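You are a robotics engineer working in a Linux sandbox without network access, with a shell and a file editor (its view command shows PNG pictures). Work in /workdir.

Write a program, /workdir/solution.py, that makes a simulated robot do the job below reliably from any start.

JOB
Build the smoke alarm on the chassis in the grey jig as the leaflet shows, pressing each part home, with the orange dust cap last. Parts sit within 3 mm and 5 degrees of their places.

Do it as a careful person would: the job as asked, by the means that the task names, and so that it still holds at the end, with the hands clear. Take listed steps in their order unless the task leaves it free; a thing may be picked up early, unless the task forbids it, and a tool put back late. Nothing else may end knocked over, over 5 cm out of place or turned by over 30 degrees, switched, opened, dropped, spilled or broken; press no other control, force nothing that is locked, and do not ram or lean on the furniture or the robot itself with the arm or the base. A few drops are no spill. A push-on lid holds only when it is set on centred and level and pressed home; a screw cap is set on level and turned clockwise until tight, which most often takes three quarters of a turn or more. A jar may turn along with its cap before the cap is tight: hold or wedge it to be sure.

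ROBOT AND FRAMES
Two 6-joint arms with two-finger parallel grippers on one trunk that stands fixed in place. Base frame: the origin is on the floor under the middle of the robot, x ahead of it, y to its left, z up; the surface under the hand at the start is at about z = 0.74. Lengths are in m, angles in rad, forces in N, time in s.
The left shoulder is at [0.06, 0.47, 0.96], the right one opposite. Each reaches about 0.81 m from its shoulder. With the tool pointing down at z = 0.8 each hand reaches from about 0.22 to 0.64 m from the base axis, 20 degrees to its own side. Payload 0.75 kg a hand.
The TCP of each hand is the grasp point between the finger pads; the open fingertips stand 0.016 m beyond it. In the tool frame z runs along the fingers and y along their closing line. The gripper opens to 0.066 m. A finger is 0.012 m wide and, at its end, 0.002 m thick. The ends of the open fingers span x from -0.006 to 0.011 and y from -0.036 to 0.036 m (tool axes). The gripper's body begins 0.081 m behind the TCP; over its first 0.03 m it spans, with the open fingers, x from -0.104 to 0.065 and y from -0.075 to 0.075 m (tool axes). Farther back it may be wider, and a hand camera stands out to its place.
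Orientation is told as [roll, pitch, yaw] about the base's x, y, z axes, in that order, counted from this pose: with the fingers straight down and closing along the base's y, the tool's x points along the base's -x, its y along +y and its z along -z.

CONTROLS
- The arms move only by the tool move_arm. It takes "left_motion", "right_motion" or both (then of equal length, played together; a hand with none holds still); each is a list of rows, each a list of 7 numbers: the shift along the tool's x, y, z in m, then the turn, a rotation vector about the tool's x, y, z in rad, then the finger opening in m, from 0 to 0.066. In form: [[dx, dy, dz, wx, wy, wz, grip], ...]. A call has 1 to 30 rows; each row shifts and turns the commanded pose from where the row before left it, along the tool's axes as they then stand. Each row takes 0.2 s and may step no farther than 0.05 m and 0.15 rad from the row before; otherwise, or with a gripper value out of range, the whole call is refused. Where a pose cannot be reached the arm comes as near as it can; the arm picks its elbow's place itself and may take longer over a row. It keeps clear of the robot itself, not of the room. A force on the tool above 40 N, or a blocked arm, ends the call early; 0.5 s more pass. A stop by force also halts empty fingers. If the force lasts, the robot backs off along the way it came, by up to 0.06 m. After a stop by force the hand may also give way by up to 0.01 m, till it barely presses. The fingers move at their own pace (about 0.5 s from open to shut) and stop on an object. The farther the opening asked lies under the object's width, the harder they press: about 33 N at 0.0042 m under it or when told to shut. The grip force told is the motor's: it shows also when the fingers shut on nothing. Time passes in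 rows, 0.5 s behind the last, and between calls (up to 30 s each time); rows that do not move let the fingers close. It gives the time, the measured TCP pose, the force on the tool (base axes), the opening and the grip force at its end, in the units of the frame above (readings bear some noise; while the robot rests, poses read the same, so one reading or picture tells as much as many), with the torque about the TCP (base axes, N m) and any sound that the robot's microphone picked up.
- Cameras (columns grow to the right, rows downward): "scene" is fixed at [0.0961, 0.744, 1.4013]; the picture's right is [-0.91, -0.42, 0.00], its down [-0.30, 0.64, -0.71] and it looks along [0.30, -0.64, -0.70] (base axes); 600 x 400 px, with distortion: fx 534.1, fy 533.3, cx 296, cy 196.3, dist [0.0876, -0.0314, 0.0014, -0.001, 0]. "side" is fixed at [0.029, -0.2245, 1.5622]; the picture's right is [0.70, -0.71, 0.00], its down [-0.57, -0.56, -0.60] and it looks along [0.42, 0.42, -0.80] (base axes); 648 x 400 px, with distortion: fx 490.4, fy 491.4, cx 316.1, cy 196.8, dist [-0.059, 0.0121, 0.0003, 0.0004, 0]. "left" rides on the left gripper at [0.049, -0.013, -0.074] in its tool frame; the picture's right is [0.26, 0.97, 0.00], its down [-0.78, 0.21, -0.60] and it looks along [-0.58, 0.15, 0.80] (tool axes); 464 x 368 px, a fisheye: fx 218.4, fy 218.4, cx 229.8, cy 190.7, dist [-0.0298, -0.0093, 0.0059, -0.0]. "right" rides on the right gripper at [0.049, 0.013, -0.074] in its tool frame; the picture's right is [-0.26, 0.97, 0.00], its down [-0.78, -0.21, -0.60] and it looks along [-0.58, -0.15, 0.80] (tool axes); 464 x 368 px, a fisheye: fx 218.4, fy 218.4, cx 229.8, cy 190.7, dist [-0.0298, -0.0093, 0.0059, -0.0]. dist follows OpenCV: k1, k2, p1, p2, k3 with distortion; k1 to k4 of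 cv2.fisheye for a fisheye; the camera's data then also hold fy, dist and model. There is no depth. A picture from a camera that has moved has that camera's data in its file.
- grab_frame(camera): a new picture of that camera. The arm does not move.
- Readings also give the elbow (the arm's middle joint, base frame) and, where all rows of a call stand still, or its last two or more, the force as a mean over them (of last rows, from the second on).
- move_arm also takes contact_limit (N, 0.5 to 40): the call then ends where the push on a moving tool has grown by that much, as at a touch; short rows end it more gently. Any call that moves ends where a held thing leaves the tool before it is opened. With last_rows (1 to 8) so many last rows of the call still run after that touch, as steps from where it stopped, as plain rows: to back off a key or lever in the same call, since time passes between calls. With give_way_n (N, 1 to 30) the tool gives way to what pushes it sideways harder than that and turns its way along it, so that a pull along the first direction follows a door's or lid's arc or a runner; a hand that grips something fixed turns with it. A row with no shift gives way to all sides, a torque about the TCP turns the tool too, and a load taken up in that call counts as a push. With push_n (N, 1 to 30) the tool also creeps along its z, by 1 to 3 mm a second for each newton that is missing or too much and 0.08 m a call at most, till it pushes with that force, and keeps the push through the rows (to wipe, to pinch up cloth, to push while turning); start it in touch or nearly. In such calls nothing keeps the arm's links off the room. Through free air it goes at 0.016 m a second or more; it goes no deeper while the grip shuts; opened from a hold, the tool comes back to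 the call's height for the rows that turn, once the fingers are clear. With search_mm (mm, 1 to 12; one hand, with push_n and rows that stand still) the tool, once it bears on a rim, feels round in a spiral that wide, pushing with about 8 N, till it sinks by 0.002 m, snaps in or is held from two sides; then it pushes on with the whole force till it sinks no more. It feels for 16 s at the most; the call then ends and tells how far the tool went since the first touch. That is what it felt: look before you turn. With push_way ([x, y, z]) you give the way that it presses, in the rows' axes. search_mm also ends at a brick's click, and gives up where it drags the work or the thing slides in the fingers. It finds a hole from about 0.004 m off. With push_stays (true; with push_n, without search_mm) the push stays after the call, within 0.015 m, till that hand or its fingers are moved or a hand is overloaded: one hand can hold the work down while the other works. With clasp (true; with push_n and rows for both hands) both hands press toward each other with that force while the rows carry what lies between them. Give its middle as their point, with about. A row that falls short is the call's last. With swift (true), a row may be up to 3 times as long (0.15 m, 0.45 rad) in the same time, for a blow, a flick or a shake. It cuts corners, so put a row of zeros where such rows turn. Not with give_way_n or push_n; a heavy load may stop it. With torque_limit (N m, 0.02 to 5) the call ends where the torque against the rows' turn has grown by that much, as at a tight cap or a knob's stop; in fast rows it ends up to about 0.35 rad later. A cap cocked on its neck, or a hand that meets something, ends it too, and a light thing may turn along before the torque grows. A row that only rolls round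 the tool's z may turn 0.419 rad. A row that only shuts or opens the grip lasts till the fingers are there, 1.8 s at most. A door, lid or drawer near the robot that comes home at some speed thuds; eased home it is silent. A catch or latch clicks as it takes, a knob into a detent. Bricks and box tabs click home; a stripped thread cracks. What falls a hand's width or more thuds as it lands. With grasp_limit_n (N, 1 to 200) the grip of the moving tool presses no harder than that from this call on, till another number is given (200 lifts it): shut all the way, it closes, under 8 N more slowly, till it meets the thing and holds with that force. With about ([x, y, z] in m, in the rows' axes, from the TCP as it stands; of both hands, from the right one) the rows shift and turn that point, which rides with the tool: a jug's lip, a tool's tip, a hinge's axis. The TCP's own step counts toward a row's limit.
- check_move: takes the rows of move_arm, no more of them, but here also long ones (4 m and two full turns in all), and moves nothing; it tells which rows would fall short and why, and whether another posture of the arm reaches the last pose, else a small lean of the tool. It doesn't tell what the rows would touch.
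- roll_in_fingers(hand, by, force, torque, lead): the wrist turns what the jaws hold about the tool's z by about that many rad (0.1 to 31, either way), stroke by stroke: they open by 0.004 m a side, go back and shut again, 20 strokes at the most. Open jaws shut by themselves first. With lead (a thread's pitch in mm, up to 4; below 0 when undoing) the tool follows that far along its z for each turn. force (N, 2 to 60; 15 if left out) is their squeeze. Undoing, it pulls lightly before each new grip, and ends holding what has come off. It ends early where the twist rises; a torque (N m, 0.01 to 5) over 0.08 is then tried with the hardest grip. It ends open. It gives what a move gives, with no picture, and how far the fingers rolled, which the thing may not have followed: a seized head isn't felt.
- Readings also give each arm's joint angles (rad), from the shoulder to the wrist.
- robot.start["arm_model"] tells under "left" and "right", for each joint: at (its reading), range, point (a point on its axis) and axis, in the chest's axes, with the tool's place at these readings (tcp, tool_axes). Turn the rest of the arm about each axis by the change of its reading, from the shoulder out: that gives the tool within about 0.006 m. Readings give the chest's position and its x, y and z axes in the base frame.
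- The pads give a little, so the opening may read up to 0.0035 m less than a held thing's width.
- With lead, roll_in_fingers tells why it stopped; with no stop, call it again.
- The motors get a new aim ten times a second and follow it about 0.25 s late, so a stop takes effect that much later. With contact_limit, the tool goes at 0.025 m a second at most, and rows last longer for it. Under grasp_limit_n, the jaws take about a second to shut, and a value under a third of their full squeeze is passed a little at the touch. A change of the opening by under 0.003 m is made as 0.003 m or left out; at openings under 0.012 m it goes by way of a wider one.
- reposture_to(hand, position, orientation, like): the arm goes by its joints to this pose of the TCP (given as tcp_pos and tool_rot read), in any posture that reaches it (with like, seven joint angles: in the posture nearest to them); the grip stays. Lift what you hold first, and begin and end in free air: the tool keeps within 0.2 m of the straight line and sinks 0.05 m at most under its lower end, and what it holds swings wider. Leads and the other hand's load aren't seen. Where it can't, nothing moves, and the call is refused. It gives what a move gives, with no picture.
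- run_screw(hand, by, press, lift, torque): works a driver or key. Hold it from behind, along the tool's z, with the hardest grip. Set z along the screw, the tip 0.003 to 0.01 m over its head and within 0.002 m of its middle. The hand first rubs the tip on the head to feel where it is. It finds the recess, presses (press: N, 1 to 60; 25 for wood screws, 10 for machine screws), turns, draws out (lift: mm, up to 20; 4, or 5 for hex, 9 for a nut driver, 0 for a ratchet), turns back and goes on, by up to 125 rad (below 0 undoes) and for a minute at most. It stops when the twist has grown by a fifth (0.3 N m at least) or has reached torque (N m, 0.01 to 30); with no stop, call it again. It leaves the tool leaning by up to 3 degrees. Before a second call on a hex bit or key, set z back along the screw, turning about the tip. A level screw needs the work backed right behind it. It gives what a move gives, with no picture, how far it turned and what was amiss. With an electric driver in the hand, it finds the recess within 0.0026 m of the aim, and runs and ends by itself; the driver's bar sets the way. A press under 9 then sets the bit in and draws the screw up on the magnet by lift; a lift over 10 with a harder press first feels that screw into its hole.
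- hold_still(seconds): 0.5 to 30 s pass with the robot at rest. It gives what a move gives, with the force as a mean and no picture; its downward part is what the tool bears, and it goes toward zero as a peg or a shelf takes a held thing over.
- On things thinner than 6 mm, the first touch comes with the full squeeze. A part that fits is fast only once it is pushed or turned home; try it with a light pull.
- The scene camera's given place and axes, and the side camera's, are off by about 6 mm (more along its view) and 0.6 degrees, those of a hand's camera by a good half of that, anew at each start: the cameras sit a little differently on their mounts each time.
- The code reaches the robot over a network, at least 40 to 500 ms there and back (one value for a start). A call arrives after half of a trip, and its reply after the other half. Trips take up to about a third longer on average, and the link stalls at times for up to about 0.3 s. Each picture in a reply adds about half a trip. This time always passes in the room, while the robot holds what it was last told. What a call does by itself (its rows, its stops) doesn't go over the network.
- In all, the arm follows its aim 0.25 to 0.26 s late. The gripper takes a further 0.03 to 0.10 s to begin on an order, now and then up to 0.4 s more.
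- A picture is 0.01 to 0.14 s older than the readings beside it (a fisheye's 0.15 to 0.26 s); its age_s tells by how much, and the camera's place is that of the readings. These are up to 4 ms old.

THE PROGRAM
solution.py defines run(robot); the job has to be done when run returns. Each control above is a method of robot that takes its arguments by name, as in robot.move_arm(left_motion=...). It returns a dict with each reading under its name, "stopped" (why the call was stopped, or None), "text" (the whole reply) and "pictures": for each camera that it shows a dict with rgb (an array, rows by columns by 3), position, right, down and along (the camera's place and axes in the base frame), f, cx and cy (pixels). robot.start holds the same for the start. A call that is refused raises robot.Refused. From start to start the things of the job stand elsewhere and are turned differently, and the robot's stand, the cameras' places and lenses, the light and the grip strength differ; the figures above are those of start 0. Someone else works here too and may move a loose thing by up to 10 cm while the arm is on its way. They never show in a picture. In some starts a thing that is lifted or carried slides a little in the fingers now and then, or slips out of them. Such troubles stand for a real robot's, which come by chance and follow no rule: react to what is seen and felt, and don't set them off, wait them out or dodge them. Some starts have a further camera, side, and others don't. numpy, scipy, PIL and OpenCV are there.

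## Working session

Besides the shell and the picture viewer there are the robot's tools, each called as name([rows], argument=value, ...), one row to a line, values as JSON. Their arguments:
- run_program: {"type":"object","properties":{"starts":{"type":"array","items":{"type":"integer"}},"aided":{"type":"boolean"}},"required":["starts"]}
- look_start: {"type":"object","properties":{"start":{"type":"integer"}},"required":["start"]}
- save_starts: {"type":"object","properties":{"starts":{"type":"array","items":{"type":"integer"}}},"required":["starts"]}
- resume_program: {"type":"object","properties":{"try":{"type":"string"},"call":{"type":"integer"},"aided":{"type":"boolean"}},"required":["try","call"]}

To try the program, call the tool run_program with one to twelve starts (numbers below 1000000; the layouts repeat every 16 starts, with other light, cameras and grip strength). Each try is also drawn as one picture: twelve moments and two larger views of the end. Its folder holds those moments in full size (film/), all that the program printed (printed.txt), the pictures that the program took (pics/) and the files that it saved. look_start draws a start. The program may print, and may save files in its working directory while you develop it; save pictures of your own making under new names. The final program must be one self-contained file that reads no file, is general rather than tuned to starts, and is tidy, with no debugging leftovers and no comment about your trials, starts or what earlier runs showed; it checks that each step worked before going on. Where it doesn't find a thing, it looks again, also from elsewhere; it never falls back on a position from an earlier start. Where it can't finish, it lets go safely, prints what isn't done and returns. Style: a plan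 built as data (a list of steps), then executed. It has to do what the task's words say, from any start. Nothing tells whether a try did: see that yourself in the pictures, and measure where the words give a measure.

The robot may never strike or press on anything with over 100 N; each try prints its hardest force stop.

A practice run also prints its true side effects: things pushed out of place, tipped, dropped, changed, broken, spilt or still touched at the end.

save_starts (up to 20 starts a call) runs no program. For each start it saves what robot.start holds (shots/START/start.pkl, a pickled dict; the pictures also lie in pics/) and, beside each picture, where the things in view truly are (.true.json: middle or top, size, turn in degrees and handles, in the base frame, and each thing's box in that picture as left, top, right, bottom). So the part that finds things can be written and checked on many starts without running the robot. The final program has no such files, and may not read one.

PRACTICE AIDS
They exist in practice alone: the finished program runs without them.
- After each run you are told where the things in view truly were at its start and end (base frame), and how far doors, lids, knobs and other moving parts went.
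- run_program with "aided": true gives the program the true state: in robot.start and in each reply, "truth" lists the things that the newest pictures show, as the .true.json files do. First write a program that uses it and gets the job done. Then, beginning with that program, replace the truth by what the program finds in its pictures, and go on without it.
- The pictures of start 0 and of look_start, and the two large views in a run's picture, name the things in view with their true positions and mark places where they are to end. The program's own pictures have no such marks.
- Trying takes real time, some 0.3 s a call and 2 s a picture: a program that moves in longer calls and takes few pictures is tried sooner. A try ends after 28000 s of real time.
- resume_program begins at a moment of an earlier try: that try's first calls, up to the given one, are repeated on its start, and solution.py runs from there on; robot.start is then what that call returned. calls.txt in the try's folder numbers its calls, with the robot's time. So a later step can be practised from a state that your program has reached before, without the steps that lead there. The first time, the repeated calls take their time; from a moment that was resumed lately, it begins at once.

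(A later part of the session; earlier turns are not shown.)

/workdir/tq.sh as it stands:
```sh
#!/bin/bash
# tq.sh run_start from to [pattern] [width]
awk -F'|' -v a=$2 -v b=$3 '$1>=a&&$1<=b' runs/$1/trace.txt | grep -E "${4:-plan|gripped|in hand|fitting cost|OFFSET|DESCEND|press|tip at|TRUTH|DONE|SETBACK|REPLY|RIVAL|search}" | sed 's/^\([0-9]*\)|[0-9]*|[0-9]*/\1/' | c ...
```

run_program(starts=[58,60,61,62,66,67,68,69,70,71,72,73], aided=true)

```text
start 58: the program ran to its end; ended at 2278 s after 1575 calls; force stops 0; side effects: none; picture: runs/031_start58/film.png
truly, at the start (base frame, m): insect screen middle [0.408, 0.067, 0.749], turned -135.0 degrees; test plunger middle [0.375, -0.159, 0.762], turned 106.0 degrees; red light pipe middle [0.41, -0.146, 0.761], turned 90.0 degrees; small circuit board middle [0.326, 0.193, 0.758], turned 18.0 degrees; blue light emitter middle [0.269, -0.176, 0.744], turned 14.0 degrees; yellow light sensor middle [0.286, -0.089, 0.744], turned 133.0 degrees; lithium cell middle [0.546, -0.058, 0.754], turned 121.0 degrees; brass horn middle [0.618, 0.075, 0.747], turned 62.0 degrees; smoke chamber middle [0.312, 0.053, 0.753], turned 18.0 degrees; alarm cover middle [0.59, 0.214, 0.764], turned -89.0 degrees; orange dust cap middle [0.436, 0.227, 0.75], turned -136.0 degrees; pink board rest middle [0.291, 0.184, 0.747], turned -102.0 degrees; pink parts holder middle [0.44, -0.115, 0.747], turned -90.0 degrees; alarm chassis middle [0.52, 0.04, 0.758], turned -90.0 degrees
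truly, at the end (base frame, m): insect screen middle [0.521, 0.04, 0.774], turned -137.0 degrees; test plunger middle [0.486, 0.06, 0.773], turned -73.0 degrees; red light pipe middle [0.487, 0.02, 0.772], turned 79.0 degrees; small circuit board middle [0.52, 0.041, 0.767], turned -90.0 degrees; blue light emitter middle [0.527, 0.04, 0.77], turned 90.0 degrees; yellow light sensor middle [0.513, 0.04, 0.77], turned 90.0 degrees; lithium cell middle [0.52, 0.07, 0.771], turned -90.0 degrees; brass horn middle [0.52, 0.009, 0.769], turned 18.0 degrees; smoke chamber middle [0.52, 0.04, 0.775], turned 35.0 degrees; alarm cover middle [0.52, 0.04, 0.782], turned -91.0 degrees; orange dust cap middle [0.52, 0.04, 0.798], turned -161.0 degrees; red tape gun middle [0.474, 0.412, 0.769], turned 5.0 degrees; main circuit board middle [0.465, -0.515, 0.769], turned -90.0 degrees; dark board rest middle [0.465, -0.515, 0.747], turned -90.0 degrees; pink board rest middle [0.29, 0.184, 0.747], turned -101.0 degrees; standby battery middle [0.575, -0.47, 0.771], turned -88.0 degrees
truly, parts that move: brown shipping carton right bottom flap turns from 90 (shut) to 0 (open) degrees: -0 at the start, -0 to -0 on the way, -0 at the end; brown shipping carton right wall turns from 90 (shut) to 0 (open) degrees: 2 at the start, 2 to 2 on the way, 2 at the end; brown shipping carton back bottom flap turns from 90 (shut) to 0 (open) degrees: 0 at the start, 0 to 0 on the way, 0 at the end
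boar 36/254; sens 51/329; emit 32/183; cell 31/181; horn 24/108; cham 26/109; scre 51/309; pipe 30/140; plun 31/133; cove 48/249; cap 28/163;

start 60: the program ran to its end; ended at 1742 s after 1320 calls; force stops 0; side effects: none; picture: runs/031_start60/film.png
truly, at the start (base frame, m): insect screen middle [0.562, -0.088, 0.753], turned 127.0 degrees; test plunger middle [0.416, 0.384, 0.756], turned 168.0 degrees; red light pipe middle [0.417, -0.049, 0.761], turned 90.0 degrees; small circuit board middle [0.313, 0.281, 0.761], turned -80.0 degrees; blue light emitter middle [0.294, -0.003, 0.744], turned -126.0 degrees; yellow light sensor middle [0.372, 0.093, 0.744], turned 174.0 degrees; lithium cell middle [0.297, 0.139, 0.748], turned 21.0 degrees; brass horn middle [0.517, 0.054, 0.75], turned -88.0 degrees; smoke chamber middle [0.489, 0.252, 0.753], turned -56.0 degrees; alarm cover middle [0.544, 0.36, 0.764], turned 10.0 degrees; orange dust cap middle [0.407, 0.23, 0.75], turned -111.0 degrees; pink parts holder middle [0.447, -0.018, 0.747], turned -90.0 degrees; pink board rest middle [0.313, 0.28, 0.747], turned -80.0 degrees; alarm chassis middle [0.52, 0.14, 0.758], turned -90.0 degrees; main circuit board middle [0.465, -0.415, 0.769], turned -90.0 degrees; red tape gun middle [0.474, 0.512, 0.769], turned 5.0 degrees
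truly, at the end (base frame, m): insect screen middle [0.52, 0.139, 0.774], turned 164.0 degrees; test plunger middle [0.487, 0.159, 0.773], turned 146.0 degrees; red light pipe middle [0.487, 0.12, 0.772], turned 112.0 degrees; small circuit board middle [0.52, 0.14, 0.767], turned -90.0 degrees; blue light emitter middle [0.527, 0.14, 0.77], turned -90.0 degrees; yellow light sensor middle [0.514, 0.139, 0.77], turned 89.0 degrees; lithium cell middle [0.52, 0.17, 0.771], turned -90.0 degrees; brass horn middle [0.521, 0.109, 0.769], turned 14.0 degrees; smoke chamber middle [0.52, 0.14, 0.775], turned -129.0 degrees; alarm cover middle [0.52, 0.14, 0.782], turned -90.0 degrees; orange dust cap middle [0.52, 0.14, 0.798], turned 180.0 degrees; main circuit board middle [0.465, -0.415, 0.769], turned -90.0 degrees; pink board rest middle [0.313, 0.28, 0.747], turned -80.0 degrees; dark board rest middle [0.465, -0.415, 0.747], turned -90.0 degrees; red tape gun middle [0.474, 0.512, 0.769], turned 5.0 degrees; standby battery middle [0.575, -0.37, 0.771], turned -88.0 degrees
truly, parts that move: brown shipping carton right bottom flap turns from 90 (shut) to 0 (open) degrees: -0 at the start, -0 to -0 on the way, -0 at the end; brown shipping carton right top flap turns from 90 (shut) to 0 (open) degrees: -0 at the start, -0 to -0 on the way, -0 at the end
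boar 31/178; sens 31/167; emit 40/229; cell 25/102; horn 25/104; cham 46/167; scre 32/216; pipe 24/109; plun 26/112; cove 27/141; cap 23/101;

start 61: the program ran to its end; ended at 1595 s after 1245 calls; force stops 0; side effects: none; picture: runs/031_start61/film.png
truly, at the start (base frame, m): insect screen middle [0.411, 0.015, 0.755], turned 156.0 degrees; test plunger middle [0.436, 0.225, 0.756], turned 157.0 degrees; red light pipe middle [0.41, -0.046, 0.761], turned 90.0 degrees; small circuit board middle [0.342, 0.131, 0.747], turned 173.0 degrees; blue light emitter middle [0.419, 0.302, 0.744], turned -99.0 degrees; yellow light sensor middle [0.419, 0.124, 0.744], turned -101.0 degrees; lithium cell middle [0.281, -0.04, 0.748], turned 41.0 degrees; brass horn middle [0.434, -0.104, 0.747], turned 82.0 degrees; smoke chamber middle [0.603, -0.074, 0.753], turned 162.0 degrees; alarm cover middle [0.528, 0.314, 0.764], turned 147.0 degrees; orange dust cap middle [0.364, 0.375, 0.75], turned 103.0 degrees; pink board rest middle [0.325, 0.27, 0.747], turned -90.0 degrees; pink parts holder middle [0.44, -0.015, 0.747], turned -90.0 degrees; red tape gun middle [0.473, 0.512, 0.769], turned 5.0 degrees; alarm chassis middle [0.52, 0.14, 0.758], turned -90.0 degrees; alarm leaflet middle [0.766, 0.194, 0.873], turned -90.0 degrees
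truly, at the end (base frame, m): insect screen middle [0.521, 0.141, 0.774], turned 156.0 degrees; test plunger middle [0.486, 0.16, 0.773], turned 149.0 degrees; red light pipe middle [0.486, 0.121, 0.772], turned 98.0 degrees; small circuit board middle [0.52, 0.141, 0.767], turned -91.0 degrees; blue light emitter middle [0.527, 0.14, 0.77], turned 89.0 degrees; yellow light sensor middle [0.513, 0.141, 0.77], turned 89.0 degrees; lithium cell middle [0.52, 0.171, 0.771], turned -91.0 degrees; brass horn middle [0.52, 0.11, 0.769], turned 157.0 degrees; smoke chamber middle [0.52, 0.14, 0.775], turned 176.0 degrees; alarm cover middle [0.52, 0.14, 0.782], turned -90.0 degrees; orange dust cap middle [0.52, 0.14, 0.798], turned 156.0 degrees; main circuit board middle [0.465, -0.415, 0.769], turned -90.0 degrees; pink board rest middle [0.325, 0.27, 0.747], turned -90.0 degrees; dark board rest middle [0.465, -0.415, 0.747], turned -90.0 degrees; red tape gun middle [0.473, 0.512, 0.769], turned 5.0 degrees; standby battery middle [0.575, -0.37, 0.771], turned -88.0 degrees
truly, parts that move: brown shipping carton right bottom flap turns from 90 (shut) to 0 (open) degrees: -0 at the start, -0 to -0 on the way, -0 at the end
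boar 25/171; sens 34/156; emit 30/161; cell 21/83; horn 35/163; cham 33/178; scre 21/91; pipe 26/96; plun 30/111; cove 35/177; cap 20/88;

start 62: the program ran to its end; ended at 2088 s after 1143 calls; force stops 1, the hardest at 40 N; side effects: ab rest on the floor; sh gun on the floor; picture: runs/031_start62/film.png
truly, at the start (base frame, m): insect screen middle [0.391, 0.013, 0.749], turned 141.0 degrees; test plunger middle [0.414, -0.182, 0.762], turned -102.0 degrees; red light pipe middle [0.407, -0.155, 0.761], turned 95.0 degrees; small circuit board middle [0.281, 0.216, 0.76], turned 96.0 degrees; blue light emitter middle [0.383, 0.076, 0.744], turned -34.0 degrees; yellow light sensor middle [0.324, -0.015, 0.744], turned -64.0 degrees; lithium cell middle [0.38, -0.109, 0.754], turned -65.0 degrees; brass horn middle [0.532, -0.154, 0.753], turned -166.0 degrees; smoke chamber middle [0.604, -0.153, 0.753], turned -64.0 degrees; alarm cover middle [0.563, 0.219, 0.764], turned -10.0 degrees; orange dust cap middle [0.38, 0.208, 0.75], turned 42.0 degrees; pink parts holder middle [0.434, -0.122, 0.747], turned -85.0 degrees; pink board rest middle [0.289, 0.18, 0.747], turned -98.0 degrees; alarm chassis middle [0.52, 0.04, 0.758], turned -90.0 degrees; red tape gun middle [0.474, 0.412, 0.769], turned 5.0 degrees
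truly, at the end (base frame, m): insect screen middle [0.426, 0.014, 0.749], turned 138.0 degrees; test plunger middle [0.414, -0.182, 0.762], turned -102.0 degrees; red light pipe middle [0.407, -0.155, 0.761], turned 95.0 degrees; small circuit board middle [0.52, 0.04, 0.767], turned -90.0 degrees; blue light emitter middle [0.527, 0.04, 0.77], turned 90.0 degrees; yellow light sensor middle [0.513, 0.04, 0.77], turned 90.0 degrees; lithium cell middle [0.52, 0.07, 0.771], turned -83.0 degrees; brass horn middle [0.523, 0.012, 0.772], turned -74.0 degrees; smoke chamber middle [0.604, -0.153, 0.753], turned -64.0 degrees; alarm cover middle [0.563, 0.219, 0.764], turned -10.0 degrees; orange dust cap middle [0.398, 0.071, 0.75], turned -81.0 degrees; main circuit board middle [0.465, -0.515, 0.769], turned -90.0 degrees; dark board rest middle [0.465, -0.515, 0.747], turned -90.0 degrees; standby battery middle [0.575, -0.47, 0.771], turned -88.0 degrees; brown shipping carton right bottom flap middle [0.338, 0.64, 0.745], turned to -0.0 degrees (shut 90.0, open 0.0); brown shipping carton right wall middle [0.44, 0.64, 0.745], turned to 2.0 degrees (shut 90.0, open 0.0)
truly, parts that move: brown shipping carton right bottom flap turns from 90 (shut) to 0 (open) degrees: -0 at the start, -0 to -0 on the way, -0 at the end; brown shipping carton right wall turns from 90 (shut) to 0 (open) degrees: 2 at the start, 2 to 2 on the way, 2 at the end; brown shipping carton right top flap turns from 90 (shut) to 0 (open) degrees: -0 at the start, -0 to -0 on the way, -0 at the end; brown shipping carton back bottom flap turns from 90 (shut) to 0 (open) degrees: 0 at the start, 0 to 0 on the way, 0 at the end; brown shipping carton back top flap turns from 90 (shut) to 0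 (open) degrees: 0 at the start, 0 to 0 on the way, 0 at the end; brown shipping carton back wall turns from 90 (shut) to 0 (open) degrees: 178 at the start, 178 to 178 on the way, 178 at the end
boar 22/177; sens 37/250; emit 48/312; cell 35/189; Stopped, because dev cap. Not fitted: horn, smoke chamber, insect screen, light pipe, test plunger, cover, dust cap

start 66: the program ran to its end; ended at 1636 s after 1248 calls; force stops 0; side effects: none; picture: runs/031_start66/film.png
truly, at the start (base frame, m): insect screen middle [0.321, -0.105, 0.755], turned -165.0 degrees; test plunger middle [0.6, -0.211, 0.756], turned -39.0 degrees; red light pipe middle [0.351, -0.184, 0.761], turned 87.0 degrees; small circuit board middle [0.348, 0.013, 0.747], turned 161.0 degrees; blue light emitter middle [0.403, -0.221, 0.749], turned -12.0 degrees; yellow light sensor middle [0.601, 0.069, 0.744], turned -77.0 degrees; lithium cell middle [0.585, -0.072, 0.748], turned -30.0 degrees; brass horn middle [0.595, -0.145, 0.747], turned -63.0 degrees; smoke chamber middle [0.272, -0.161, 0.759], turned 160.0 degrees; alarm cover middle [0.454, 0.165, 0.764], turned -171.0 degrees; orange dust cap middle [0.345, 0.149, 0.75], turned 109.0 degrees; pink board rest middle [0.275, 0.12, 0.747], turned -90.0 degrees; alarm chassis middle [0.47, -0.01, 0.758], turned -90.0 degrees; pink parts holder middle [0.382, -0.154, 0.747], turned -93.0 degrees; red tape gun middle [0.424, 0.362, 0.769], turned 5.0 degrees; standby battery middle [0.525, -0.52, 0.771], turned -88.0 degrees
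truly, at the end (base frame, m): insect screen middle [0.472, -0.01, 0.774], turned 164.0 degrees; test plunger middle [0.437, 0.01, 0.773], turned -15.0 degrees; red light pipe middle [0.437, -0.029, 0.772], turned 93.0 degrees; small circuit board middle [0.47, -0.009, 0.767], turned -91.0 degrees; blue light emitter middle [0.477, -0.01, 0.77], turned 89.0 degrees; yellow light sensor middle [0.464, -0.01, 0.77], turned -90.0 degrees; lithium cell middle [0.471, 0.021, 0.771], turned -91.0 degrees; brass horn middle [0.47, -0.04, 0.769], turned -95.0 degrees; smoke chamber middle [0.47, -0.01, 0.775], turned 134.0 degrees; alarm cover middle [0.47, -0.01, 0.782], turned -90.0 degrees; orange dust cap middle [0.47, -0.01, 0.798], turned 53.0 degrees; red tape gun middle [0.424, 0.362, 0.769], turned 5.0 degrees; main circuit board middle [0.415, -0.565, 0.769], turned -90.0 degrees; dark board rest middle [0.415, -0.565, 0.747], turned -90.0 degrees; standby battery middle [0.525, -0.52, 0.771], turned -88.0 degrees; brown shipping carton right bottom flap middle [0.288, 0.59, 0.745], turned to -0.0 degrees (shut 90.0, open 0.0)
truly, parts that move: brown shipping carton right bottom flap turns from 90 (shut) to 0 (open) degrees: -0 at the start, -0 to -0 on the way, -0 at the end; brown shipping carton right wall turns from 90 (shut) to 0 (open) degrees: 2 at the start, 2 to 2 on the way, 2 at the end; brown shipping carton back bottom flap turns from 90 (shut) to 0 (open) degrees: 0 at the start, 0 to 0 on the way, 0 at the end; brown shipping carton right top flap turns from 90 (shut) to 0 (open) degrees: -0 at the start, -0 to -0 on the way, -0 at the end
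boar 24/173; sens 38/216; emit 40/223; cell 23/86; horn 21/92; cham 29/106; scre 22/96; pipe 25/108; plun 29/115; cove 27/150; cap 30/167;

start 67: the program ran to its end; ended at 1694 s after 1381 calls; force stops 0; side effects: none; picture: runs/031_start67/film.png
truly, at the start (base frame, m): insect screen middle [0.377, -0.003, 0.755], turned 108.0 degrees; test plunger middle [0.616, -0.084, 0.756], turned 58.0 degrees; red light pipe middle [0.41, -0.046, 0.761], turned 90.0 degrees; small circuit board middle [0.596, 0.382, 0.747], turned -22.0 degrees; blue light emitter middle [0.3, -0.07, 0.744], turned -42.0 degrees; yellow light sensor middle [0.5, 0.001, 0.75], turned 12.0 degrees; lithium cell middle [0.374, -0.092, 0.751], turned 136.0 degrees; brass horn middle [0.635, 0.151, 0.747], turned -180.0 degrees; smoke chamber middle [0.445, -0.041, 0.759], turned 83.0 degrees; alarm cover middle [0.464, 0.299, 0.764], turned 81.0 degrees; orange dust cap middle [0.326, 0.162, 0.75], turned -92.0 degrees; pink board rest middle [0.325, 0.27, 0.747], turned -90.0 degrees; alarm chassis middle [0.52, 0.14, 0.758], turned -90.0 degrees; pink parts holder middle [0.44, -0.015, 0.747], turned -90.0 degrees; main circuit board middle [0.465, -0.415, 0.769], turned -90.0 degrees; dark board rest middle [0.465, -0.415, 0.747], turned -90.0 degrees
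truly, at the end (base frame, m): insect screen middle [0.52, 0.139, 0.774], turned 109.0 degrees; test plunger middle [0.486, 0.159, 0.773], turned 113.0 degrees; red light pipe middle [0.487, 0.12, 0.772], turned 111.0 degrees; small circuit board middle [0.52, 0.141, 0.767], turned -90.0 degrees; blue light emitter middle [0.527, 0.14, 0.77], turned -90.0 degrees; yellow light sensor middle [0.513, 0.14, 0.77], turned -90.0 degrees; lithium cell middle [0.52, 0.17, 0.771], turned 88.0 degrees; brass horn middle [0.52, 0.109, 0.769], turned 1.0 degrees; smoke chamber middle [0.52, 0.14, 0.775], turned 45.0 degrees; alarm cover middle [0.52, 0.14, 0.782], turned -89.0 degrees; orange dust cap middle [0.52, 0.14, 0.798], turned -83.0 degrees; main circuit board middle [0.465, -0.415, 0.769], turned -90.0 degrees; pink board rest middle [0.325, 0.27, 0.747], turned -90.0 degrees; dark board rest middle [0.465, -0.415, 0.747], turned -90.0 degrees; red tape gun middle [0.474, 0.512, 0.769], turned 5.0 degrees; standby battery middle [0.575, -0.37, 0.771], turned -88.0 degrees
truly, parts that move: brown shipping carton right bottom flap turns from 90 (shut) to 0 (open) degrees: -0 at the start, -0 to -0 on the way, -0 at the end
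boar 25/147; sens 39/203; emit 39/222; cell 22/92; horn 34/164; cham 43/164; scre 27/101; pipe 23/97; plun 37/174; cove 26/130; cap 18/81;

start 68: the program ran to its end; ended at 2547 s after 1727 calls; force stops 0; side effects: none; picture: runs/031_start68/film.png
truly, at the start (base frame, m): insect screen middle [0.611, -0.17, 0.749], turned -157.0 degrees; test plunger middle [0.395, 0.201, 0.756], turned -142.0 degrees; red light pipe middle [0.41, -0.246, 0.761], turned 90.0 degrees; small circuit board middle [0.343, 0.007, 0.755], turned -76.0 degrees; blue light emitter middle [0.309, -0.1, 0.744], turned 30.0 degrees; yellow light sensor middle [0.409, -0.127, 0.744], turned 142.0 degrees; lithium cell middle [0.543, -0.232, 0.754], turned -13.0 degrees; brass horn middle [0.553, 0.058, 0.747], turned 96.0 degrees; smoke chamber middle [0.604, 0.15, 0.753], turned 23.0 degrees; alarm cover middle [0.505, 0.164, 0.764], turned -89.0 degrees; orange dust cap middle [0.442, 0.051, 0.75], turned 82.0 degrees; pink parts holder middle [0.44, -0.215, 0.747], turned -90.0 degrees; pink board rest middle [0.329, 0.068, 0.747], turned -86.0 degrees; alarm chassis middle [0.52, -0.06, 0.758], turned -90.0 degrees
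truly, at the end (base frame, m): insect screen middle [0.521, -0.06, 0.774], turned -129.0 degrees; test plunger middle [0.487, -0.04, 0.773], turned 86.0 degrees; red light pipe middle [0.487, -0.079, 0.772], turned 102.0 degrees; small circuit board middle [0.52, -0.059, 0.767], turned -90.0 degrees; blue light emitter middle [0.527, -0.06, 0.77], turned 90.0 degrees; yellow light sensor middle [0.514, -0.06, 0.77], turned 90.0 degrees; lithium cell middle [0.52, -0.029, 0.771], turned -90.0 degrees; brass horn middle [0.52, -0.09, 0.769], turned 67.0 degrees; smoke chamber middle [0.52, -0.06, 0.775], turned -14.0 degrees; alarm cover middle [0.52, -0.06, 0.782], turned -91.0 degrees; orange dust cap middle [0.52, -0.06, 0.798], turned 65.0 degrees; brown shipping carton right bottom flap middle [0.338, 0.54, 0.745], turned to -0.0 degrees (shut 90.0, open 0.0); red tape gun middle [0.474, 0.312, 0.769], turned 5.0 degrees; brown shipping carton back bottom flap middle [0.334, 0.575, 0.752], turned to 0.0 degrees (shut 90.0, open 0.0); brown shipping carton right wall middle [0.44, 0.54, 0.745], turned to 2.0 degrees (shut 90.0, open 0.0); brown shipping carton back wall middle [0.44, 0.575, 0.752], turned to 178.0 degrees (shut 90.0, open 0.0)
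truly, parts that move: brown shipping carton right bottom flap turns from 90 (shut) to 0 (open) degrees: -0 at the start, -0 to -0 on the way, -0 at the end; brown shipping carton back bottom flap turns from 90 (shut) to 0 (open) degrees: 0 at the start, 0 to 0 on the way, 0 at the end; brown shipping carton right wall turns from 90 (shut) to 0 (open) degrees: 2 at the start, 2 to 2 on the way, 2 at the end; brown shipping carton back wall turns from 90 (shut) to 0 (open) degrees: 178 at the start, 178 to 178 on the way, 178 at the end; brown shipping carton back top flap turns from 90 (shut) to 0 (open) degrees: 0 at the start, 0 to 0 on the way, 0 at the end; brown shipping carton right top flap turns from 90 (shut) to 0 (open) degrees: -0 at the start, -0 to -0 on the way, -0 at the end
boar 22/174; sens 40/240; emit 49/310; cell 25/125; horn 37/200; cham 80/560; cham 30/119; scre 23/110; pipe 24/111; plun 24/128; cove 32/182; cap 26/163;

start 69: the program ran to its end; ended at 1950 s after 1278 calls; force stops 0; side effects: none; picture: runs/031_start69/film.png
truly, at the start (base frame, m): insect screen middle [0.444, -0.149, 0.749], turned -123.0 degrees; test plunger middle [0.391, -0.067, 0.762], turned -103.0 degrees; red light pipe middle [0.36, -0.096, 0.761], turned 90.0 degrees; small circuit board middle [0.282, 0.258, 0.761], turned -109.0 degrees; blue light emitter middle [0.561, 0.027, 0.744], turned 20.0 degrees; yellow light sensor middle [0.374, 0.187, 0.744], turned 36.0 degrees; lithium cell middle [0.35, 0.061, 0.748], turned -17.0 degrees; brass horn middle [0.326, -0.008, 0.753], turned 7.0 degrees; smoke chamber middle [0.277, -0.109, 0.759], turned -5.0 degrees; alarm cover middle [0.475, 0.271, 0.764], turned 28.0 degrees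; orange dust cap middle [0.288, 0.119, 0.75], turned 2.0 degrees; pink parts holder middle [0.39, -0.065, 0.747], turned -90.0 degrees; pink board rest middle [0.282, 0.257, 0.747], turned -109.0 degrees; alarm chassis middle [0.47, 0.09, 0.758], turned -90.0 degrees; standby battery middle [0.525, -0.42, 0.771], turned -88.0 degrees; main circuit board middle [0.415, -0.465, 0.769], turned -90.0 degrees
truly, at the end (base frame, m): insect screen middle [0.47, 0.091, 0.774], turned 143.0 degrees; test plunger middle [0.436, 0.109, 0.773], turned -39.0 degrees; red light pipe middle [0.437, 0.07, 0.772], turned 104.0 degrees; small circuit board middle [0.47, 0.091, 0.767], turned -90.0 degrees; blue light emitter middle [0.477, 0.09, 0.77], turned 90.0 degrees; yellow light sensor middle [0.463, 0.09, 0.77], turned 90.0 degrees; lithium cell middle [0.47, 0.12, 0.771], turned -90.0 degrees; brass horn middle [0.47, 0.06, 0.769], turned 22.0 degrees; smoke chamber middle [0.47, 0.09, 0.775], turned 23.0 degrees; alarm cover middle [0.47, 0.09, 0.782], turned -90.0 degrees; orange dust cap middle [0.47, 0.09, 0.798], turned 15.0 degrees; main circuit board middle [0.415, -0.465, 0.769], turned -90.0 degrees; red tape gun middle [0.423, 0.462, 0.769], turned 5.0 degrees; dark board rest middle [0.415, -0.465, 0.747], turned -90.0 degrees; pink board rest middle [0.282, 0.257, 0.747], turned -109.0 degrees; standby battery middle [0.525, -0.42, 0.771], turned -88.0 degrees
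truly, parts that move: brown shipping carton right bottom flap turns from 90 (shut) to 0 (open) degrees: -0 at the start, -0 to -0 on the way, -0 at the end
boar 26/184; sens 44/266; emit 39/282; cell 22/108; horn 27/122; cham 23/108; scre 25/144; pipe 27/132; plun 31/205; cove 26/172; cap 20/106;

start 70: the program ran to its end; ended at 2023 s after 1659 calls; force stops 3, the hardest at 47 N; side effects: none; picture: runs/031_start70/film.png
truly, at the start (base frame, m): insect screen middle [0.546, -0.111, 0.749], turned 131.0 degrees; test plunger middle [0.494, -0.108, 0.762], turned 148.0 degrees; red light pipe middle [0.36, -0.096, 0.761], turned 90.0 degrees; small circuit board middle [0.324, 0.024, 0.751], turned -12.0 degrees; blue light emitter middle [0.55, -0.008, 0.744], turned 28.0 degrees; yellow light sensor middle [0.457, -0.04, 0.75], turned 164.0 degrees; lithium cell middle [0.471, 0.001, 0.755], turned 0.0 degrees; brass horn middle [0.359, 0.107, 0.747], turned -12.0 degrees; smoke chamber middle [0.435, -0.155, 0.753], turned -5.0 degrees; alarm cover middle [0.423, 0.304, 0.764], turned -82.0 degrees; orange dust cap middle [0.373, 0.182, 0.75], turned -171.0 degrees; pink board rest middle [0.275, 0.22, 0.747], turned -90.0 degrees; pink parts holder middle [0.39, -0.065, 0.747], turned -90.0 degrees; alarm chassis middle [0.47, 0.09, 0.758], turned -90.0 degrees
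truly, at the end (base frame, m): insect screen middle [0.471, 0.09, 0.774], turned 170.0 degrees; test plunger middle [0.437, 0.109, 0.773], turned -122.0 degrees; red light pipe middle [0.436, 0.07, 0.772], turned 91.0 degrees; small circuit board middle [0.47, 0.09, 0.767], turned -91.0 degrees; blue light emitter middle [0.477, 0.09, 0.77], turned -90.0 degrees; yellow light sensor middle [0.464, 0.089, 0.77], turned -91.0 degrees; lithium cell middle [0.471, 0.12, 0.771], turned -90.0 degrees; brass horn middle [0.47, 0.059, 0.769], turned -13.0 degrees; smoke chamber middle [0.47, 0.09, 0.775], turned -2.0 degrees; alarm cover middle [0.47, 0.09, 0.782], turned -89.0 degrees; orange dust cap middle [0.47, 0.09, 0.798], turned 137.0 degrees; main circuit board middle [0.415, -0.465, 0.769], turned -90.0 degrees; red tape gun middle [0.424, 0.462, 0.769], turned 5.0 degrees; dark board rest middle [0.415, -0.465, 0.747], turned -90.0 degrees; standby battery middle [0.525, -0.42, 0.771], turned -88.0 degrees; pink board rest middle [0.275, 0.22, 0.747], turned -90.0 degrees
truly, parts that move: brown shipping carton right bottom flap turns from 90 (shut) to 0 (open) degrees: -0 at the start, -0 to -0 on the way, -0 at the end; brown shipping carton right wall turns from 90 (shut) to 0 (open) degrees: 2 at the start, 2 to 2 on the way, 2 at the end
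boar 22/137; sens 38/204; emit 40/204; cell 20/78; horn 25/80; cham 80/516; cham 25/84; scre 29/153; pipe 30/101; plun 23/112; cove 30/130; cap 22/119;

start 71: the program ran to its end; ended at 1774 s after 1421 calls; force stops 0; side effects: none; picture: runs/031_start71/film.png
truly, at the start (base frame, m): insect screen middle [0.343, 0.081, 0.749], turned 36.0 degrees; test plunger middle [0.473, -0.089, 0.756], turned 177.0 degrees; red light pipe middle [0.303, -0.106, 0.761], turned 90.0 degrees; small circuit board middle [0.292, 0.177, 0.758], turned 157.0 degrees; blue light emitter middle [0.281, 0.054, 0.744], turned 106.0 degrees; yellow light sensor middle [0.51, -0.018, 0.744], turned 96.0 degrees; lithium cell middle [0.289, -0.074, 0.754], turned -77.0 degrees; brass horn middle [0.567, 0.133, 0.747], turned 129.0 degrees; smoke chamber middle [0.36, -0.115, 0.759], turned -123.0 degrees; alarm cover middle [0.52, 0.26, 0.764], turned -66.0 degrees; orange dust cap middle [0.384, 0.332, 0.75], turned -53.0 degrees; pink board rest middle [0.261, 0.206, 0.747], turned -53.0 degrees; alarm chassis middle [0.47, 0.09, 0.758], turned -90.0 degrees; pink parts holder middle [0.332, -0.075, 0.747], turned -90.0 degrees; red tape gun middle [0.424, 0.462, 0.769], turned 5.0 degrees; alarm leaflet middle [0.723, 0.095, 0.873], turned -83.0 degrees
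truly, at the end (base frame, m): insect screen middle [0.471, 0.089, 0.774], turned 43.0 degrees; test plunger middle [0.436, 0.109, 0.773], turned -64.0 degrees; red light pipe middle [0.437, 0.07, 0.772], turned 110.0 degrees; small circuit board middle [0.47, 0.09, 0.767], turned -90.0 degrees; lithium cell middle [0.47, 0.12, 0.771], turned -91.0 degrees; smoke chamber middle [0.47, 0.09, 0.775], turned -131.0 degrees; alarm cover middle [0.47, 0.09, 0.782], turned -90.0 degrees; orange dust cap middle [0.47, 0.09, 0.798], turned -76.0 degrees; main circuit board middle [0.415, -0.465, 0.769], turned -90.0 degrees; red tape gun middle [0.424, 0.462, 0.769], turned 5.0 degrees; dark board rest middle [0.415, -0.465, 0.747], turned -90.0 degrees; standby battery middle [0.525, -0.42, 0.771], turned -88.0 degrees; pink board rest middle [0.261, 0.206, 0.747], turned -53.0 degrees; power supply middle [0.555, -0.54, 0.763], turned -93.0 degrees; standby battery middle [0.6, -0.42, 0.771], turned -93.0 degrees; brown shipping carton right bottom flap middle [0.288, 0.69, 0.745], turned to -0.0 degrees (shut 90.0, open 0.0)
truly, parts that move: brown shipping carton right bottom flap turns from 90 (shut) to 0 (open) degrees: -0 at the start, -0 to -0 on the way, -0 at the end; brown shipping carton right wall turns from 90 (shut) to 0 (open) degrees: 2 at the start, 2 to 2 on the way, 2 at the end
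boar 34/220; sens 46/262; emit 49/281; cell 21/80; horn 29/127; cham 28/120; scre 29/143; pipe 21/90; plun 25/113; cove 34/151; cap 18/82;

start 72: the program ran to its end; ended at 2023 s after 1534 calls; force stops 0; side effects: none; picture: runs/031_start72/film.png
truly, at the start (base frame, m): insect screen middle [0.632, -0.163, 0.749], turned 74.0 degrees; test plunger middle [0.397, -0.093, 0.756], turned -58.0 degrees; red light pipe middle [0.422, -0.23, 0.761], turned 84.0 degrees; small circuit board middle [0.307, -0.042, 0.747], turned -97.0 degrees; blue light emitter middle [0.387, -0.035, 0.744], turned 148.0 degrees; yellow light sensor middle [0.299, -0.206, 0.744], turned 99.0 degrees; lithium cell middle [0.38, -0.313, 0.748], turned 89.0 degrees; brass horn middle [0.326, -0.136, 0.748], turned 85.0 degrees; smoke chamber middle [0.414, 0.022, 0.753], turned 180.0 degrees; alarm cover middle [0.577, 0.119, 0.764], turned 178.0 degrees; orange dust cap middle [0.395, 0.096, 0.75], turned -74.0 degrees; pink board rest middle [0.325, 0.07, 0.747], turned -90.0 degrees; pink parts holder middle [0.455, -0.202, 0.747], turned -96.0 degrees; alarm chassis middle [0.52, -0.06, 0.758], turned -90.0 degrees; red tape gun middle [0.474, 0.312, 0.769], turned 5.0 degrees
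truly, at the end (base frame, m): insect screen middle [0.52, -0.059, 0.774], turned 105.0 degrees; test plunger middle [0.486, -0.04, 0.773], turned -58.0 degrees; red light pipe middle [0.486, -0.079, 0.772], turned 89.0 degrees; small circuit board middle [0.52, -0.059, 0.767], turned -90.0 degrees; blue light emitter middle [0.527, -0.06, 0.77], turned 90.0 degrees; yellow light sensor middle [0.513, -0.06, 0.77], turned -90.0 degrees; lithium cell middle [0.52, -0.029, 0.771], turned -90.0 degrees; brass horn middle [0.52, -0.09, 0.769], turned 117.0 degrees; smoke chamber middle [0.52, -0.06, 0.775], turned -173.0 degrees; alarm cover middle [0.52, -0.06, 0.782], turned -90.0 degrees; orange dust cap middle [0.52, -0.06, 0.798], turned -98.0 degrees; brown shipping carton right bottom flap middle [0.338, 0.54, 0.745], turned to -0.0 degrees (shut 90.0, open 0.0); red tape gun middle [0.474, 0.312, 0.769], turned 5.0 degrees; brown shipping carton back bottom flap middle [0.334, 0.575, 0.752], turned to 0.0 degrees (shut 90.0, open 0.0); brown shipping carton right wall middle [0.44, 0.54, 0.745], turned to 2.0 degrees (shut 90.0, open 0.0); brown shipping carton back wall middle [0.44, 0.575, 0.752], turned to 178.0 degrees (shut 90.0, open 0.0)
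truly, parts that move: brown shipping carton right bottom flap turns from 90 (shut) to 0 (open) degrees: -0 at the start, -0 to -0 on the way, -0 at the end; brown shipping carton back bottom flap turns from 90 (shut) to 0 (open) degrees: 0 at the start, 0 to 0 on the way, 0 at the end; brown shipping carton right wall turns from 90 (shut) to 0 (open) degrees: 2 at the start, 2 to 2 on the way, 2 at the end; brown shipping carton back wall turns from 90 (shut) to 0 (open) degrees: 178 at the start, 178 to 178 on the way, 178 at the end; brown shipping carton right top flap turns from 90 (shut) to 0 (open) degrees: -0 at the start, -0 to -0 on the way, -0 at the end; brown shipping carton back top flap turns from 90 (shut) to 0 (open) degrees: 0 at the start, 0 to 0 on the way, 0 at the end
boar 28/169; sens 42/226; emit 53/335; cell 26/117; horn 57/305; cham 26/100; scre 25/118; pipe 27/108; plun 27/110; cove 36/220; cap 25/101;

start 73: the program ran to its end; ended at 1758 s after 1348 calls; force stops 0; side effects: none; picture: runs/031_start73/film.png
truly, at the start (base frame, m): insect screen middle [0.358, -0.296, 0.752], turned 130.0 degrees; test plunger middle [0.426, 0.066, 0.756], turned -115.0 degrees; red light pipe middle [0.41, -0.246, 0.761], turned 90.0 degrees; small circuit board middle [0.346, -0.025, 0.747], turned 162.0 degrees; blue light emitter middle [0.372, -0.126, 0.744], turned 142.0 degrees; yellow light sensor middle [0.429, -0.307, 0.744], turned -55.0 degrees; lithium cell middle [0.685, -0.217, 0.748], turned 77.0 degrees; brass horn middle [0.329, -0.19, 0.753], turned 12.0 degrees; smoke chamber middle [0.288, -0.134, 0.753], turned 174.0 degrees; alarm cover middle [0.522, 0.134, 0.764], turned 64.0 degrees; orange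 dust cap middle [0.338, 0.19, 0.75], turned -178.0 degrees; pink board rest middle [0.325, 0.07, 0.747], turned -90.0 degrees; alarm chassis middle [0.52, -0.06, 0.758], turned -90.0 degrees; pink parts holder middle [0.44, -0.215, 0.747], turned -90.0 degrees; main circuit board middle [0.465, -0.615, 0.769], turned -90.0 degrees; dark board rest middle [0.465, -0.615, 0.747], turned -90.0 degrees
truly, at the end (base frame, m): insect screen middle [0.521, -0.06, 0.774], turned -100.0 degrees; test plunger middle [0.487, -0.041, 0.773], turned -130.0 degrees; red light pipe middle [0.487, -0.08, 0.772], turned 102.0 degrees; small circuit board middle [0.52, -0.06, 0.767], turned -91.0 degrees; blue light emitter middle [0.527, -0.061, 0.77], turned 89.0 degrees; yellow light sensor middle [0.514, -0.06, 0.77], turned -92.0 degrees; brass horn middle [0.52, -0.091, 0.769], turned -4.0 degrees; smoke chamber middle [0.52, -0.06, 0.775], turned 133.0 degrees; alarm cover middle [0.52, -0.06, 0.782], turned -90.0 degrees; orange dust cap middle [0.52, -0.06, 0.798], turned -8.0 degrees; brown shipping carton right bottom flap middle [0.338, 0.54, 0.745], turned to -0.0 degrees (shut 90.0, open 0.0); red tape gun middle [0.474, 0.312, 0.769], turned 5.0 degrees; brown shipping carton back bottom flap middle [0.334, 0.575, 0.752], turned to 0.0 degrees (shut 90.0, open 0.0); brown shipping carton right wall middle [0.44, 0.54, 0.745], turned to 2.0 degrees (shut 90.0, open 0.0); brown shipping carton back wall middle [0.44, 0.575, 0.752], turned to 178.0 degrees (shut 90.0, open 0.0); pink parts holder middle [0.439, -0.215, 0.747], turned -90.0 degrees
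truly, parts that move: brown shipping carton right bottom flap turns from 90 (shut) to 0 (open) degrees: -0 at the start, -0 to -0 on the way, -0 at the end; brown shipping carton back bottom flap turns from 90 (shut) to 0 (open) degrees: 0 at the start, 0 to 0 on the way, 0 at the end; brown shipping carton right wall turns from 90 (shut) to 0 (open) degrees: 2 at the start, 2 to 2 on the way, 2 at the end; brown shipping carton back wall turns from 90 (shut) to 0 (open) degrees: 178 at the start, 178 to 178 on the way, 178 at the end; brown shipping carton right top flap turns from 90 (shut) to 0 (open) degrees: -0 at the start, -0 to -0 on the way, -0 at the end; brown shipping carton back top flap turns from 90 (shut) to 0 (open) degrees: 0 at the start, 0 to 0 on the way, 0 at the end
boar 22/170; sens 41/247; emit 42/229; cell 34/180; horn 26/92; cham 24/88; scre 25/112; pipe 25/104; plun 27/105; cove 35/223; cap 20/96;
```

```bash
cd /workdir
./tq.sh 031_start62 0 700 'plan|gripped|fitting cost|DEPTH|tip at|TRUTH|DONE|SETBACK|REPLY|RIVAL|search|SEEN|put down|fixture' 150
```

```text
25 fixture parts holder 0.56 [423 -125] -86
25 fixture board rest 0.29 [281 129] 92
27 TRUTH circuit board [281 216 20] 96 17 est-truth [0.6 3.4 -0.7] z axis [0.05 0.29 0.95]
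27 plan circuit board left cost 1.69 0.55 via False
30 gripped 38.4 hand in part [-29.95 -0.11 7.2] [-0.03 -0.29 0.93] lean 4.92
32 fitting cost 1.11 lean 14.34
45 SEEN [-0.05 -0.25 1.35] 0.98
45 TRUTH circuit board [520 40 29] -90 0 est-truth [-0 0.5 0.2] z axis [-0 0.01 1]
47 tip at [0.52 -0.18 -0.85] lean 14.79
47 REPLY heard: snap
47 tip at [0.45 0.11 -1.9] True
47 DONE circuit board True
47 TRUTH circuit board [520 41 27] -90 0 est-truth [0 -0.4 0.8] z axis [0 -0 1]
49 TRUTH yellow sensor [324 -15 4] -64 90 est-truth [-0.6 1.6 0.1] z axis [-0.9 -0.45 -0]
49 plan yellow sensor left cost 23.94 0 via [377 273 744.1]
52 gripped 14.8 hand in part [-0.8 2.77 8.16] [-0.21 0.79 1.07] lean 0.69
54 put down yellow sensor [377.63 272.97 741.15] 0 0.52
57 TRUTH yellow sensor [384 275 4] 0 90 est-truth [2.5 1.6 0.1] z axis [-0.01 -1 0]
57 plan yellow sensor left cost 16.92 2.95 via [293 93 748]
60 gripped 10.6 hand in part [-0.2 -0.37 10.71] [-0.19 0.71 0.43] lean 41.39
62 put down yellow sensor [292.83 93.23 751.32] 0 4.15
65 TRUTH yellow sensor [302 94 8] -89 0 est-truth [0.7 1.8 0] z axis [0 0 1]
65 plan yellow sensor left cost 2.21 0.58 via False
68 gripped 6.9 hand in part [-0.27 -0.29 7.06] [0.28 0.69 1.13] lean 22.33
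70 fitting cost 3.37 lean 23.78
83 REPLY heard: snap
84 DEPTH [0.07 0.9 -1.24] True
84 DONE yellow sensor True
84 TRUTH yellow sensor [514 40 30] 90 0 est-truth [-0.9 0.4 0.2] z axis [0 0 1]
86 TRUTH blue emitter [383 76 4] -34 90 est-truth [-0.2 0.4 0.1] z axis [-0.57 -0.82 0]
86 plan blue emitter left cost 19.88 2.56 via [293 201 748]
87 SETBACK the blue emitter is not where it was 
92 search blue emitter [[0.76 [397 151 748]] [0.66 [397 151 748]]]
94 TRUTH blue emitter [403 155 4] -34 90 est-truth [1.2 1 0.1] z axis [-0.57 -0.82 -0]
94 plan blue emitter left cost 23.2 5.88 via [293 201 748]
97 gripped 10.8 hand in part [-1.74 -0.7 9.83] [-1.52 0.86 0.1] lean 33.39
99 put down blue emitter [293.14 200.6 750.35] 0 5.98
102 TRUTH blue emitter [303 201 22] -179 0 est-truth [1.3 1.7 -0.4] z axis [0.01 -0.01 1]
102 plan blue emitter left cost 4.1 0.6 via False
105 gripped 10.9 hand in part [-0.6 -2.34 7.36] [-0.59 -0.58 0.35] lean 23.94
107 fitting cost 4.99 lean 25.08
122 DEPTH [0 -0.63 -1.24] False
123 DEPTH [-0.52 -0.19 -1.17] False
124 DEPTH [-0.49 -0.22 -1.51] False
126 SEEN [-0.69 0.1 1.35] 0.87
126 TRUTH blue emitter [526 41 31] 90 0 est-truth [-0.7 -0.7 0.6] z axis [0.02 0 1]
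128 tip at [0.65 -1.42 -0.23] lean 15.18
128 tip at [0.54 -1.55 -0.19] False
128 tip at [-3.57 -1.42 -1.96] False
130 SEEN [-0.22 -0.38 0.72] 0.84
130 TRUTH blue emitter [527 39 31] 89 0 est-truth [-0.2 0.9 0] z axis [0.03 0 1]
132 tip at [0.81 -0.95 -0.89] lean 15.27
132 REPLY heard: snap
132 tip at [0.66 -0.82 -0.81] True
132 DONE blue emitter True
132 TRUTH blue emitter [527 40 30] 90 0 est-truth [-0.1 0.3 0.4] z axis [0.01 0.01 1]
134 TRUTH cell [380 -109 14] -65 119 est-truth [-2.1 1.8 0] z axis [-0.91 -0.42 0]
134 plan cell right cost 8.96 0.01 via [317 -3 748]
137 gripped 15.3 hand in part [-0.14 2.24 -0.22] [-0.26 0.03 -0.26] lean 1.22
139 put down cell [316.88 -2.45 745.45] 0 0.01
142 TRUTH cell [321 3 8] -179 87 est-truth [0.4 1.1 0] z axis [0 -1 0]
142 plan cell left cost 1.94 1.28 via False
145 gripped 15.3 hand in part [1.39 0.36 -0.1] [1.39 -0.09 0.37] lean 14.85
147 fitting cost 2.04 lean 15.25
166 REPLY heard: snap
167 DEPTH [0.91 -0.22 -1.13] True
167 DONE cell True
167 TRUTH cell [520 70 31] -85 89 est-truth [0.3 0.8 0.1] z axis [1 -0 -0.01]
169 TRUTH horn [532 -154 13] -166 0 est-truth [-0.9 0.1 -6] z axis [-0 -0 1]
169 plan horn right cost 3.69 1.78 via False
172 gripped 14.6 hand in part [0.69 0.28 6.67] [-0.69 -0.28 1.83] lean 22.19
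174 fitting cost 7.39 lean 22.14
190 DEPTH [0.27 -0.66 1.8] False
191 DEPTH [-0.7 -1.33 1.27] False
192 DEPTH [-0.24 -1.06 0.36] False
200 search horn [[0.15 [525 -3 748]] [0.11 [511 31 748]] [0.09 [525 -3 748]] [0.08 [511 31 748]]]
210 search horn [[0.21 [613 367 748]] [0.19 [393 229 748]] [0.17 [485 383 748]] [0.15 [679 -121 748]] [0.15 [407 -165 748]] [0.14 [679 -121 748]] [0.1
221 search horn [[0.18 [619 367 748]] [0.18 [619 367 748]] [0.14 [517 -11 748]] [0.13 [677 -119 748]] [0.13 [405 207 748]] [0.12 [445 391 748]]]
225 SETBACK the horn was not found 
228 search horn []
236 search horn [[0.21 [611 369 748]] [0.21 [489 381 748]] [0.17 [611 369 748]] [0.17 [407 -165 748]] [0.15 [681 -123 748]] [0.14 [489 381 748]] [0.13
247 search horn [[0.16 [623 369 748]] [0.16 [677 -121 748]] [0.12 [531 383 748]] [0.12 [521 -7 748]] [0.11 [403 213 748]] [0.11 [521 -7 748]] [0.1 [49
250 SETBACK the horn was not found 
253 search horn [[0.13 [511 21 748]] [0.1 [511 21 748]]]
262 search horn [[0.23 [611 369 748]] [0.21 [393 229 748]] [0.2 [487 383 748]] [0.15 [407 -165 748]] [0.15 [487 383 748]] [0.15 [679 -121 748]] [0.14 
273 search horn [[0.19 [619 367 748]] [0.18 [619 367 748]] [0.13 [679 -121 748]] [0.13 [517 -11 748]] [0.12 [507 25 748]] [0.11 [405 207 748]]]
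277 TRUTH horn [523 12 32] -74 53 est-truth [87.1 364.6 -4.1] z axis [0.54 -0.72 -0.43]
277 plan horn left cost 24 0.48 via [377 273 748]
280 gripped 14.6 hand in part [-1.53 -2.28 9.61] [-0.62 -0.05 0.43] lean 9.77
283 SETBACK the horn has turned in the fingers 
283 put down horn [330.01 -5.41 745.3] 0 0.23
285 REPLY stopped in row 6 (left hand): the force on the tool passed its limit at 40 N (the readings are from after the stop); the commanded pose is n
285 fitting cost inf lean 104.76
285 SETBACK the horn cannot go in as it is held 
285 put down horn [426.85 103.16 745.3] 0 0.23
285 REPLY stopped in row 8 (left hand): the arm was blocked; the commanded pose is now the measured one
285 fitting cost inf lean 104.76
285 SETBACK the horn cannot go in as it is held 
290 search horn [[0.13 [415 75 748]] [0.12 [407 -1 748]] [0.08 [407 -1 748]]]
301 search horn [[0.15 [509 21 748]] [0.14 [677 -123 748]] [0.13 [677 -123 748]] [0.11 [409 85 748]]]
312 search horn [[0.19 [517 -13 748]] [0.15 [249 121 748]] [0.14 [675 -125 748]] [0.11 [415 75 748]] [0.11 [415 59 748]]]
314 REPLY heard: thud, thud, thud
317 SETBACK the horn was not found 
320 search horn [[0.12 [411 57 748]] [0.12 [413 73 748]]]
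330 search horn [[0.14 [679 -127 748]] [0.13 [679 -127 748]] [0.13 [509 21 748]]]
342 search horn [[0.2 [681 -97 748]] [0.19 [517 -13 748]] [0.15 [681 -97 748]] [0.14 [517 -13 748]] [0.14 [673 -123 748]] [0.12 [405 89 748]] [0.11 [4
347 SETBACK the horn was not found 
```

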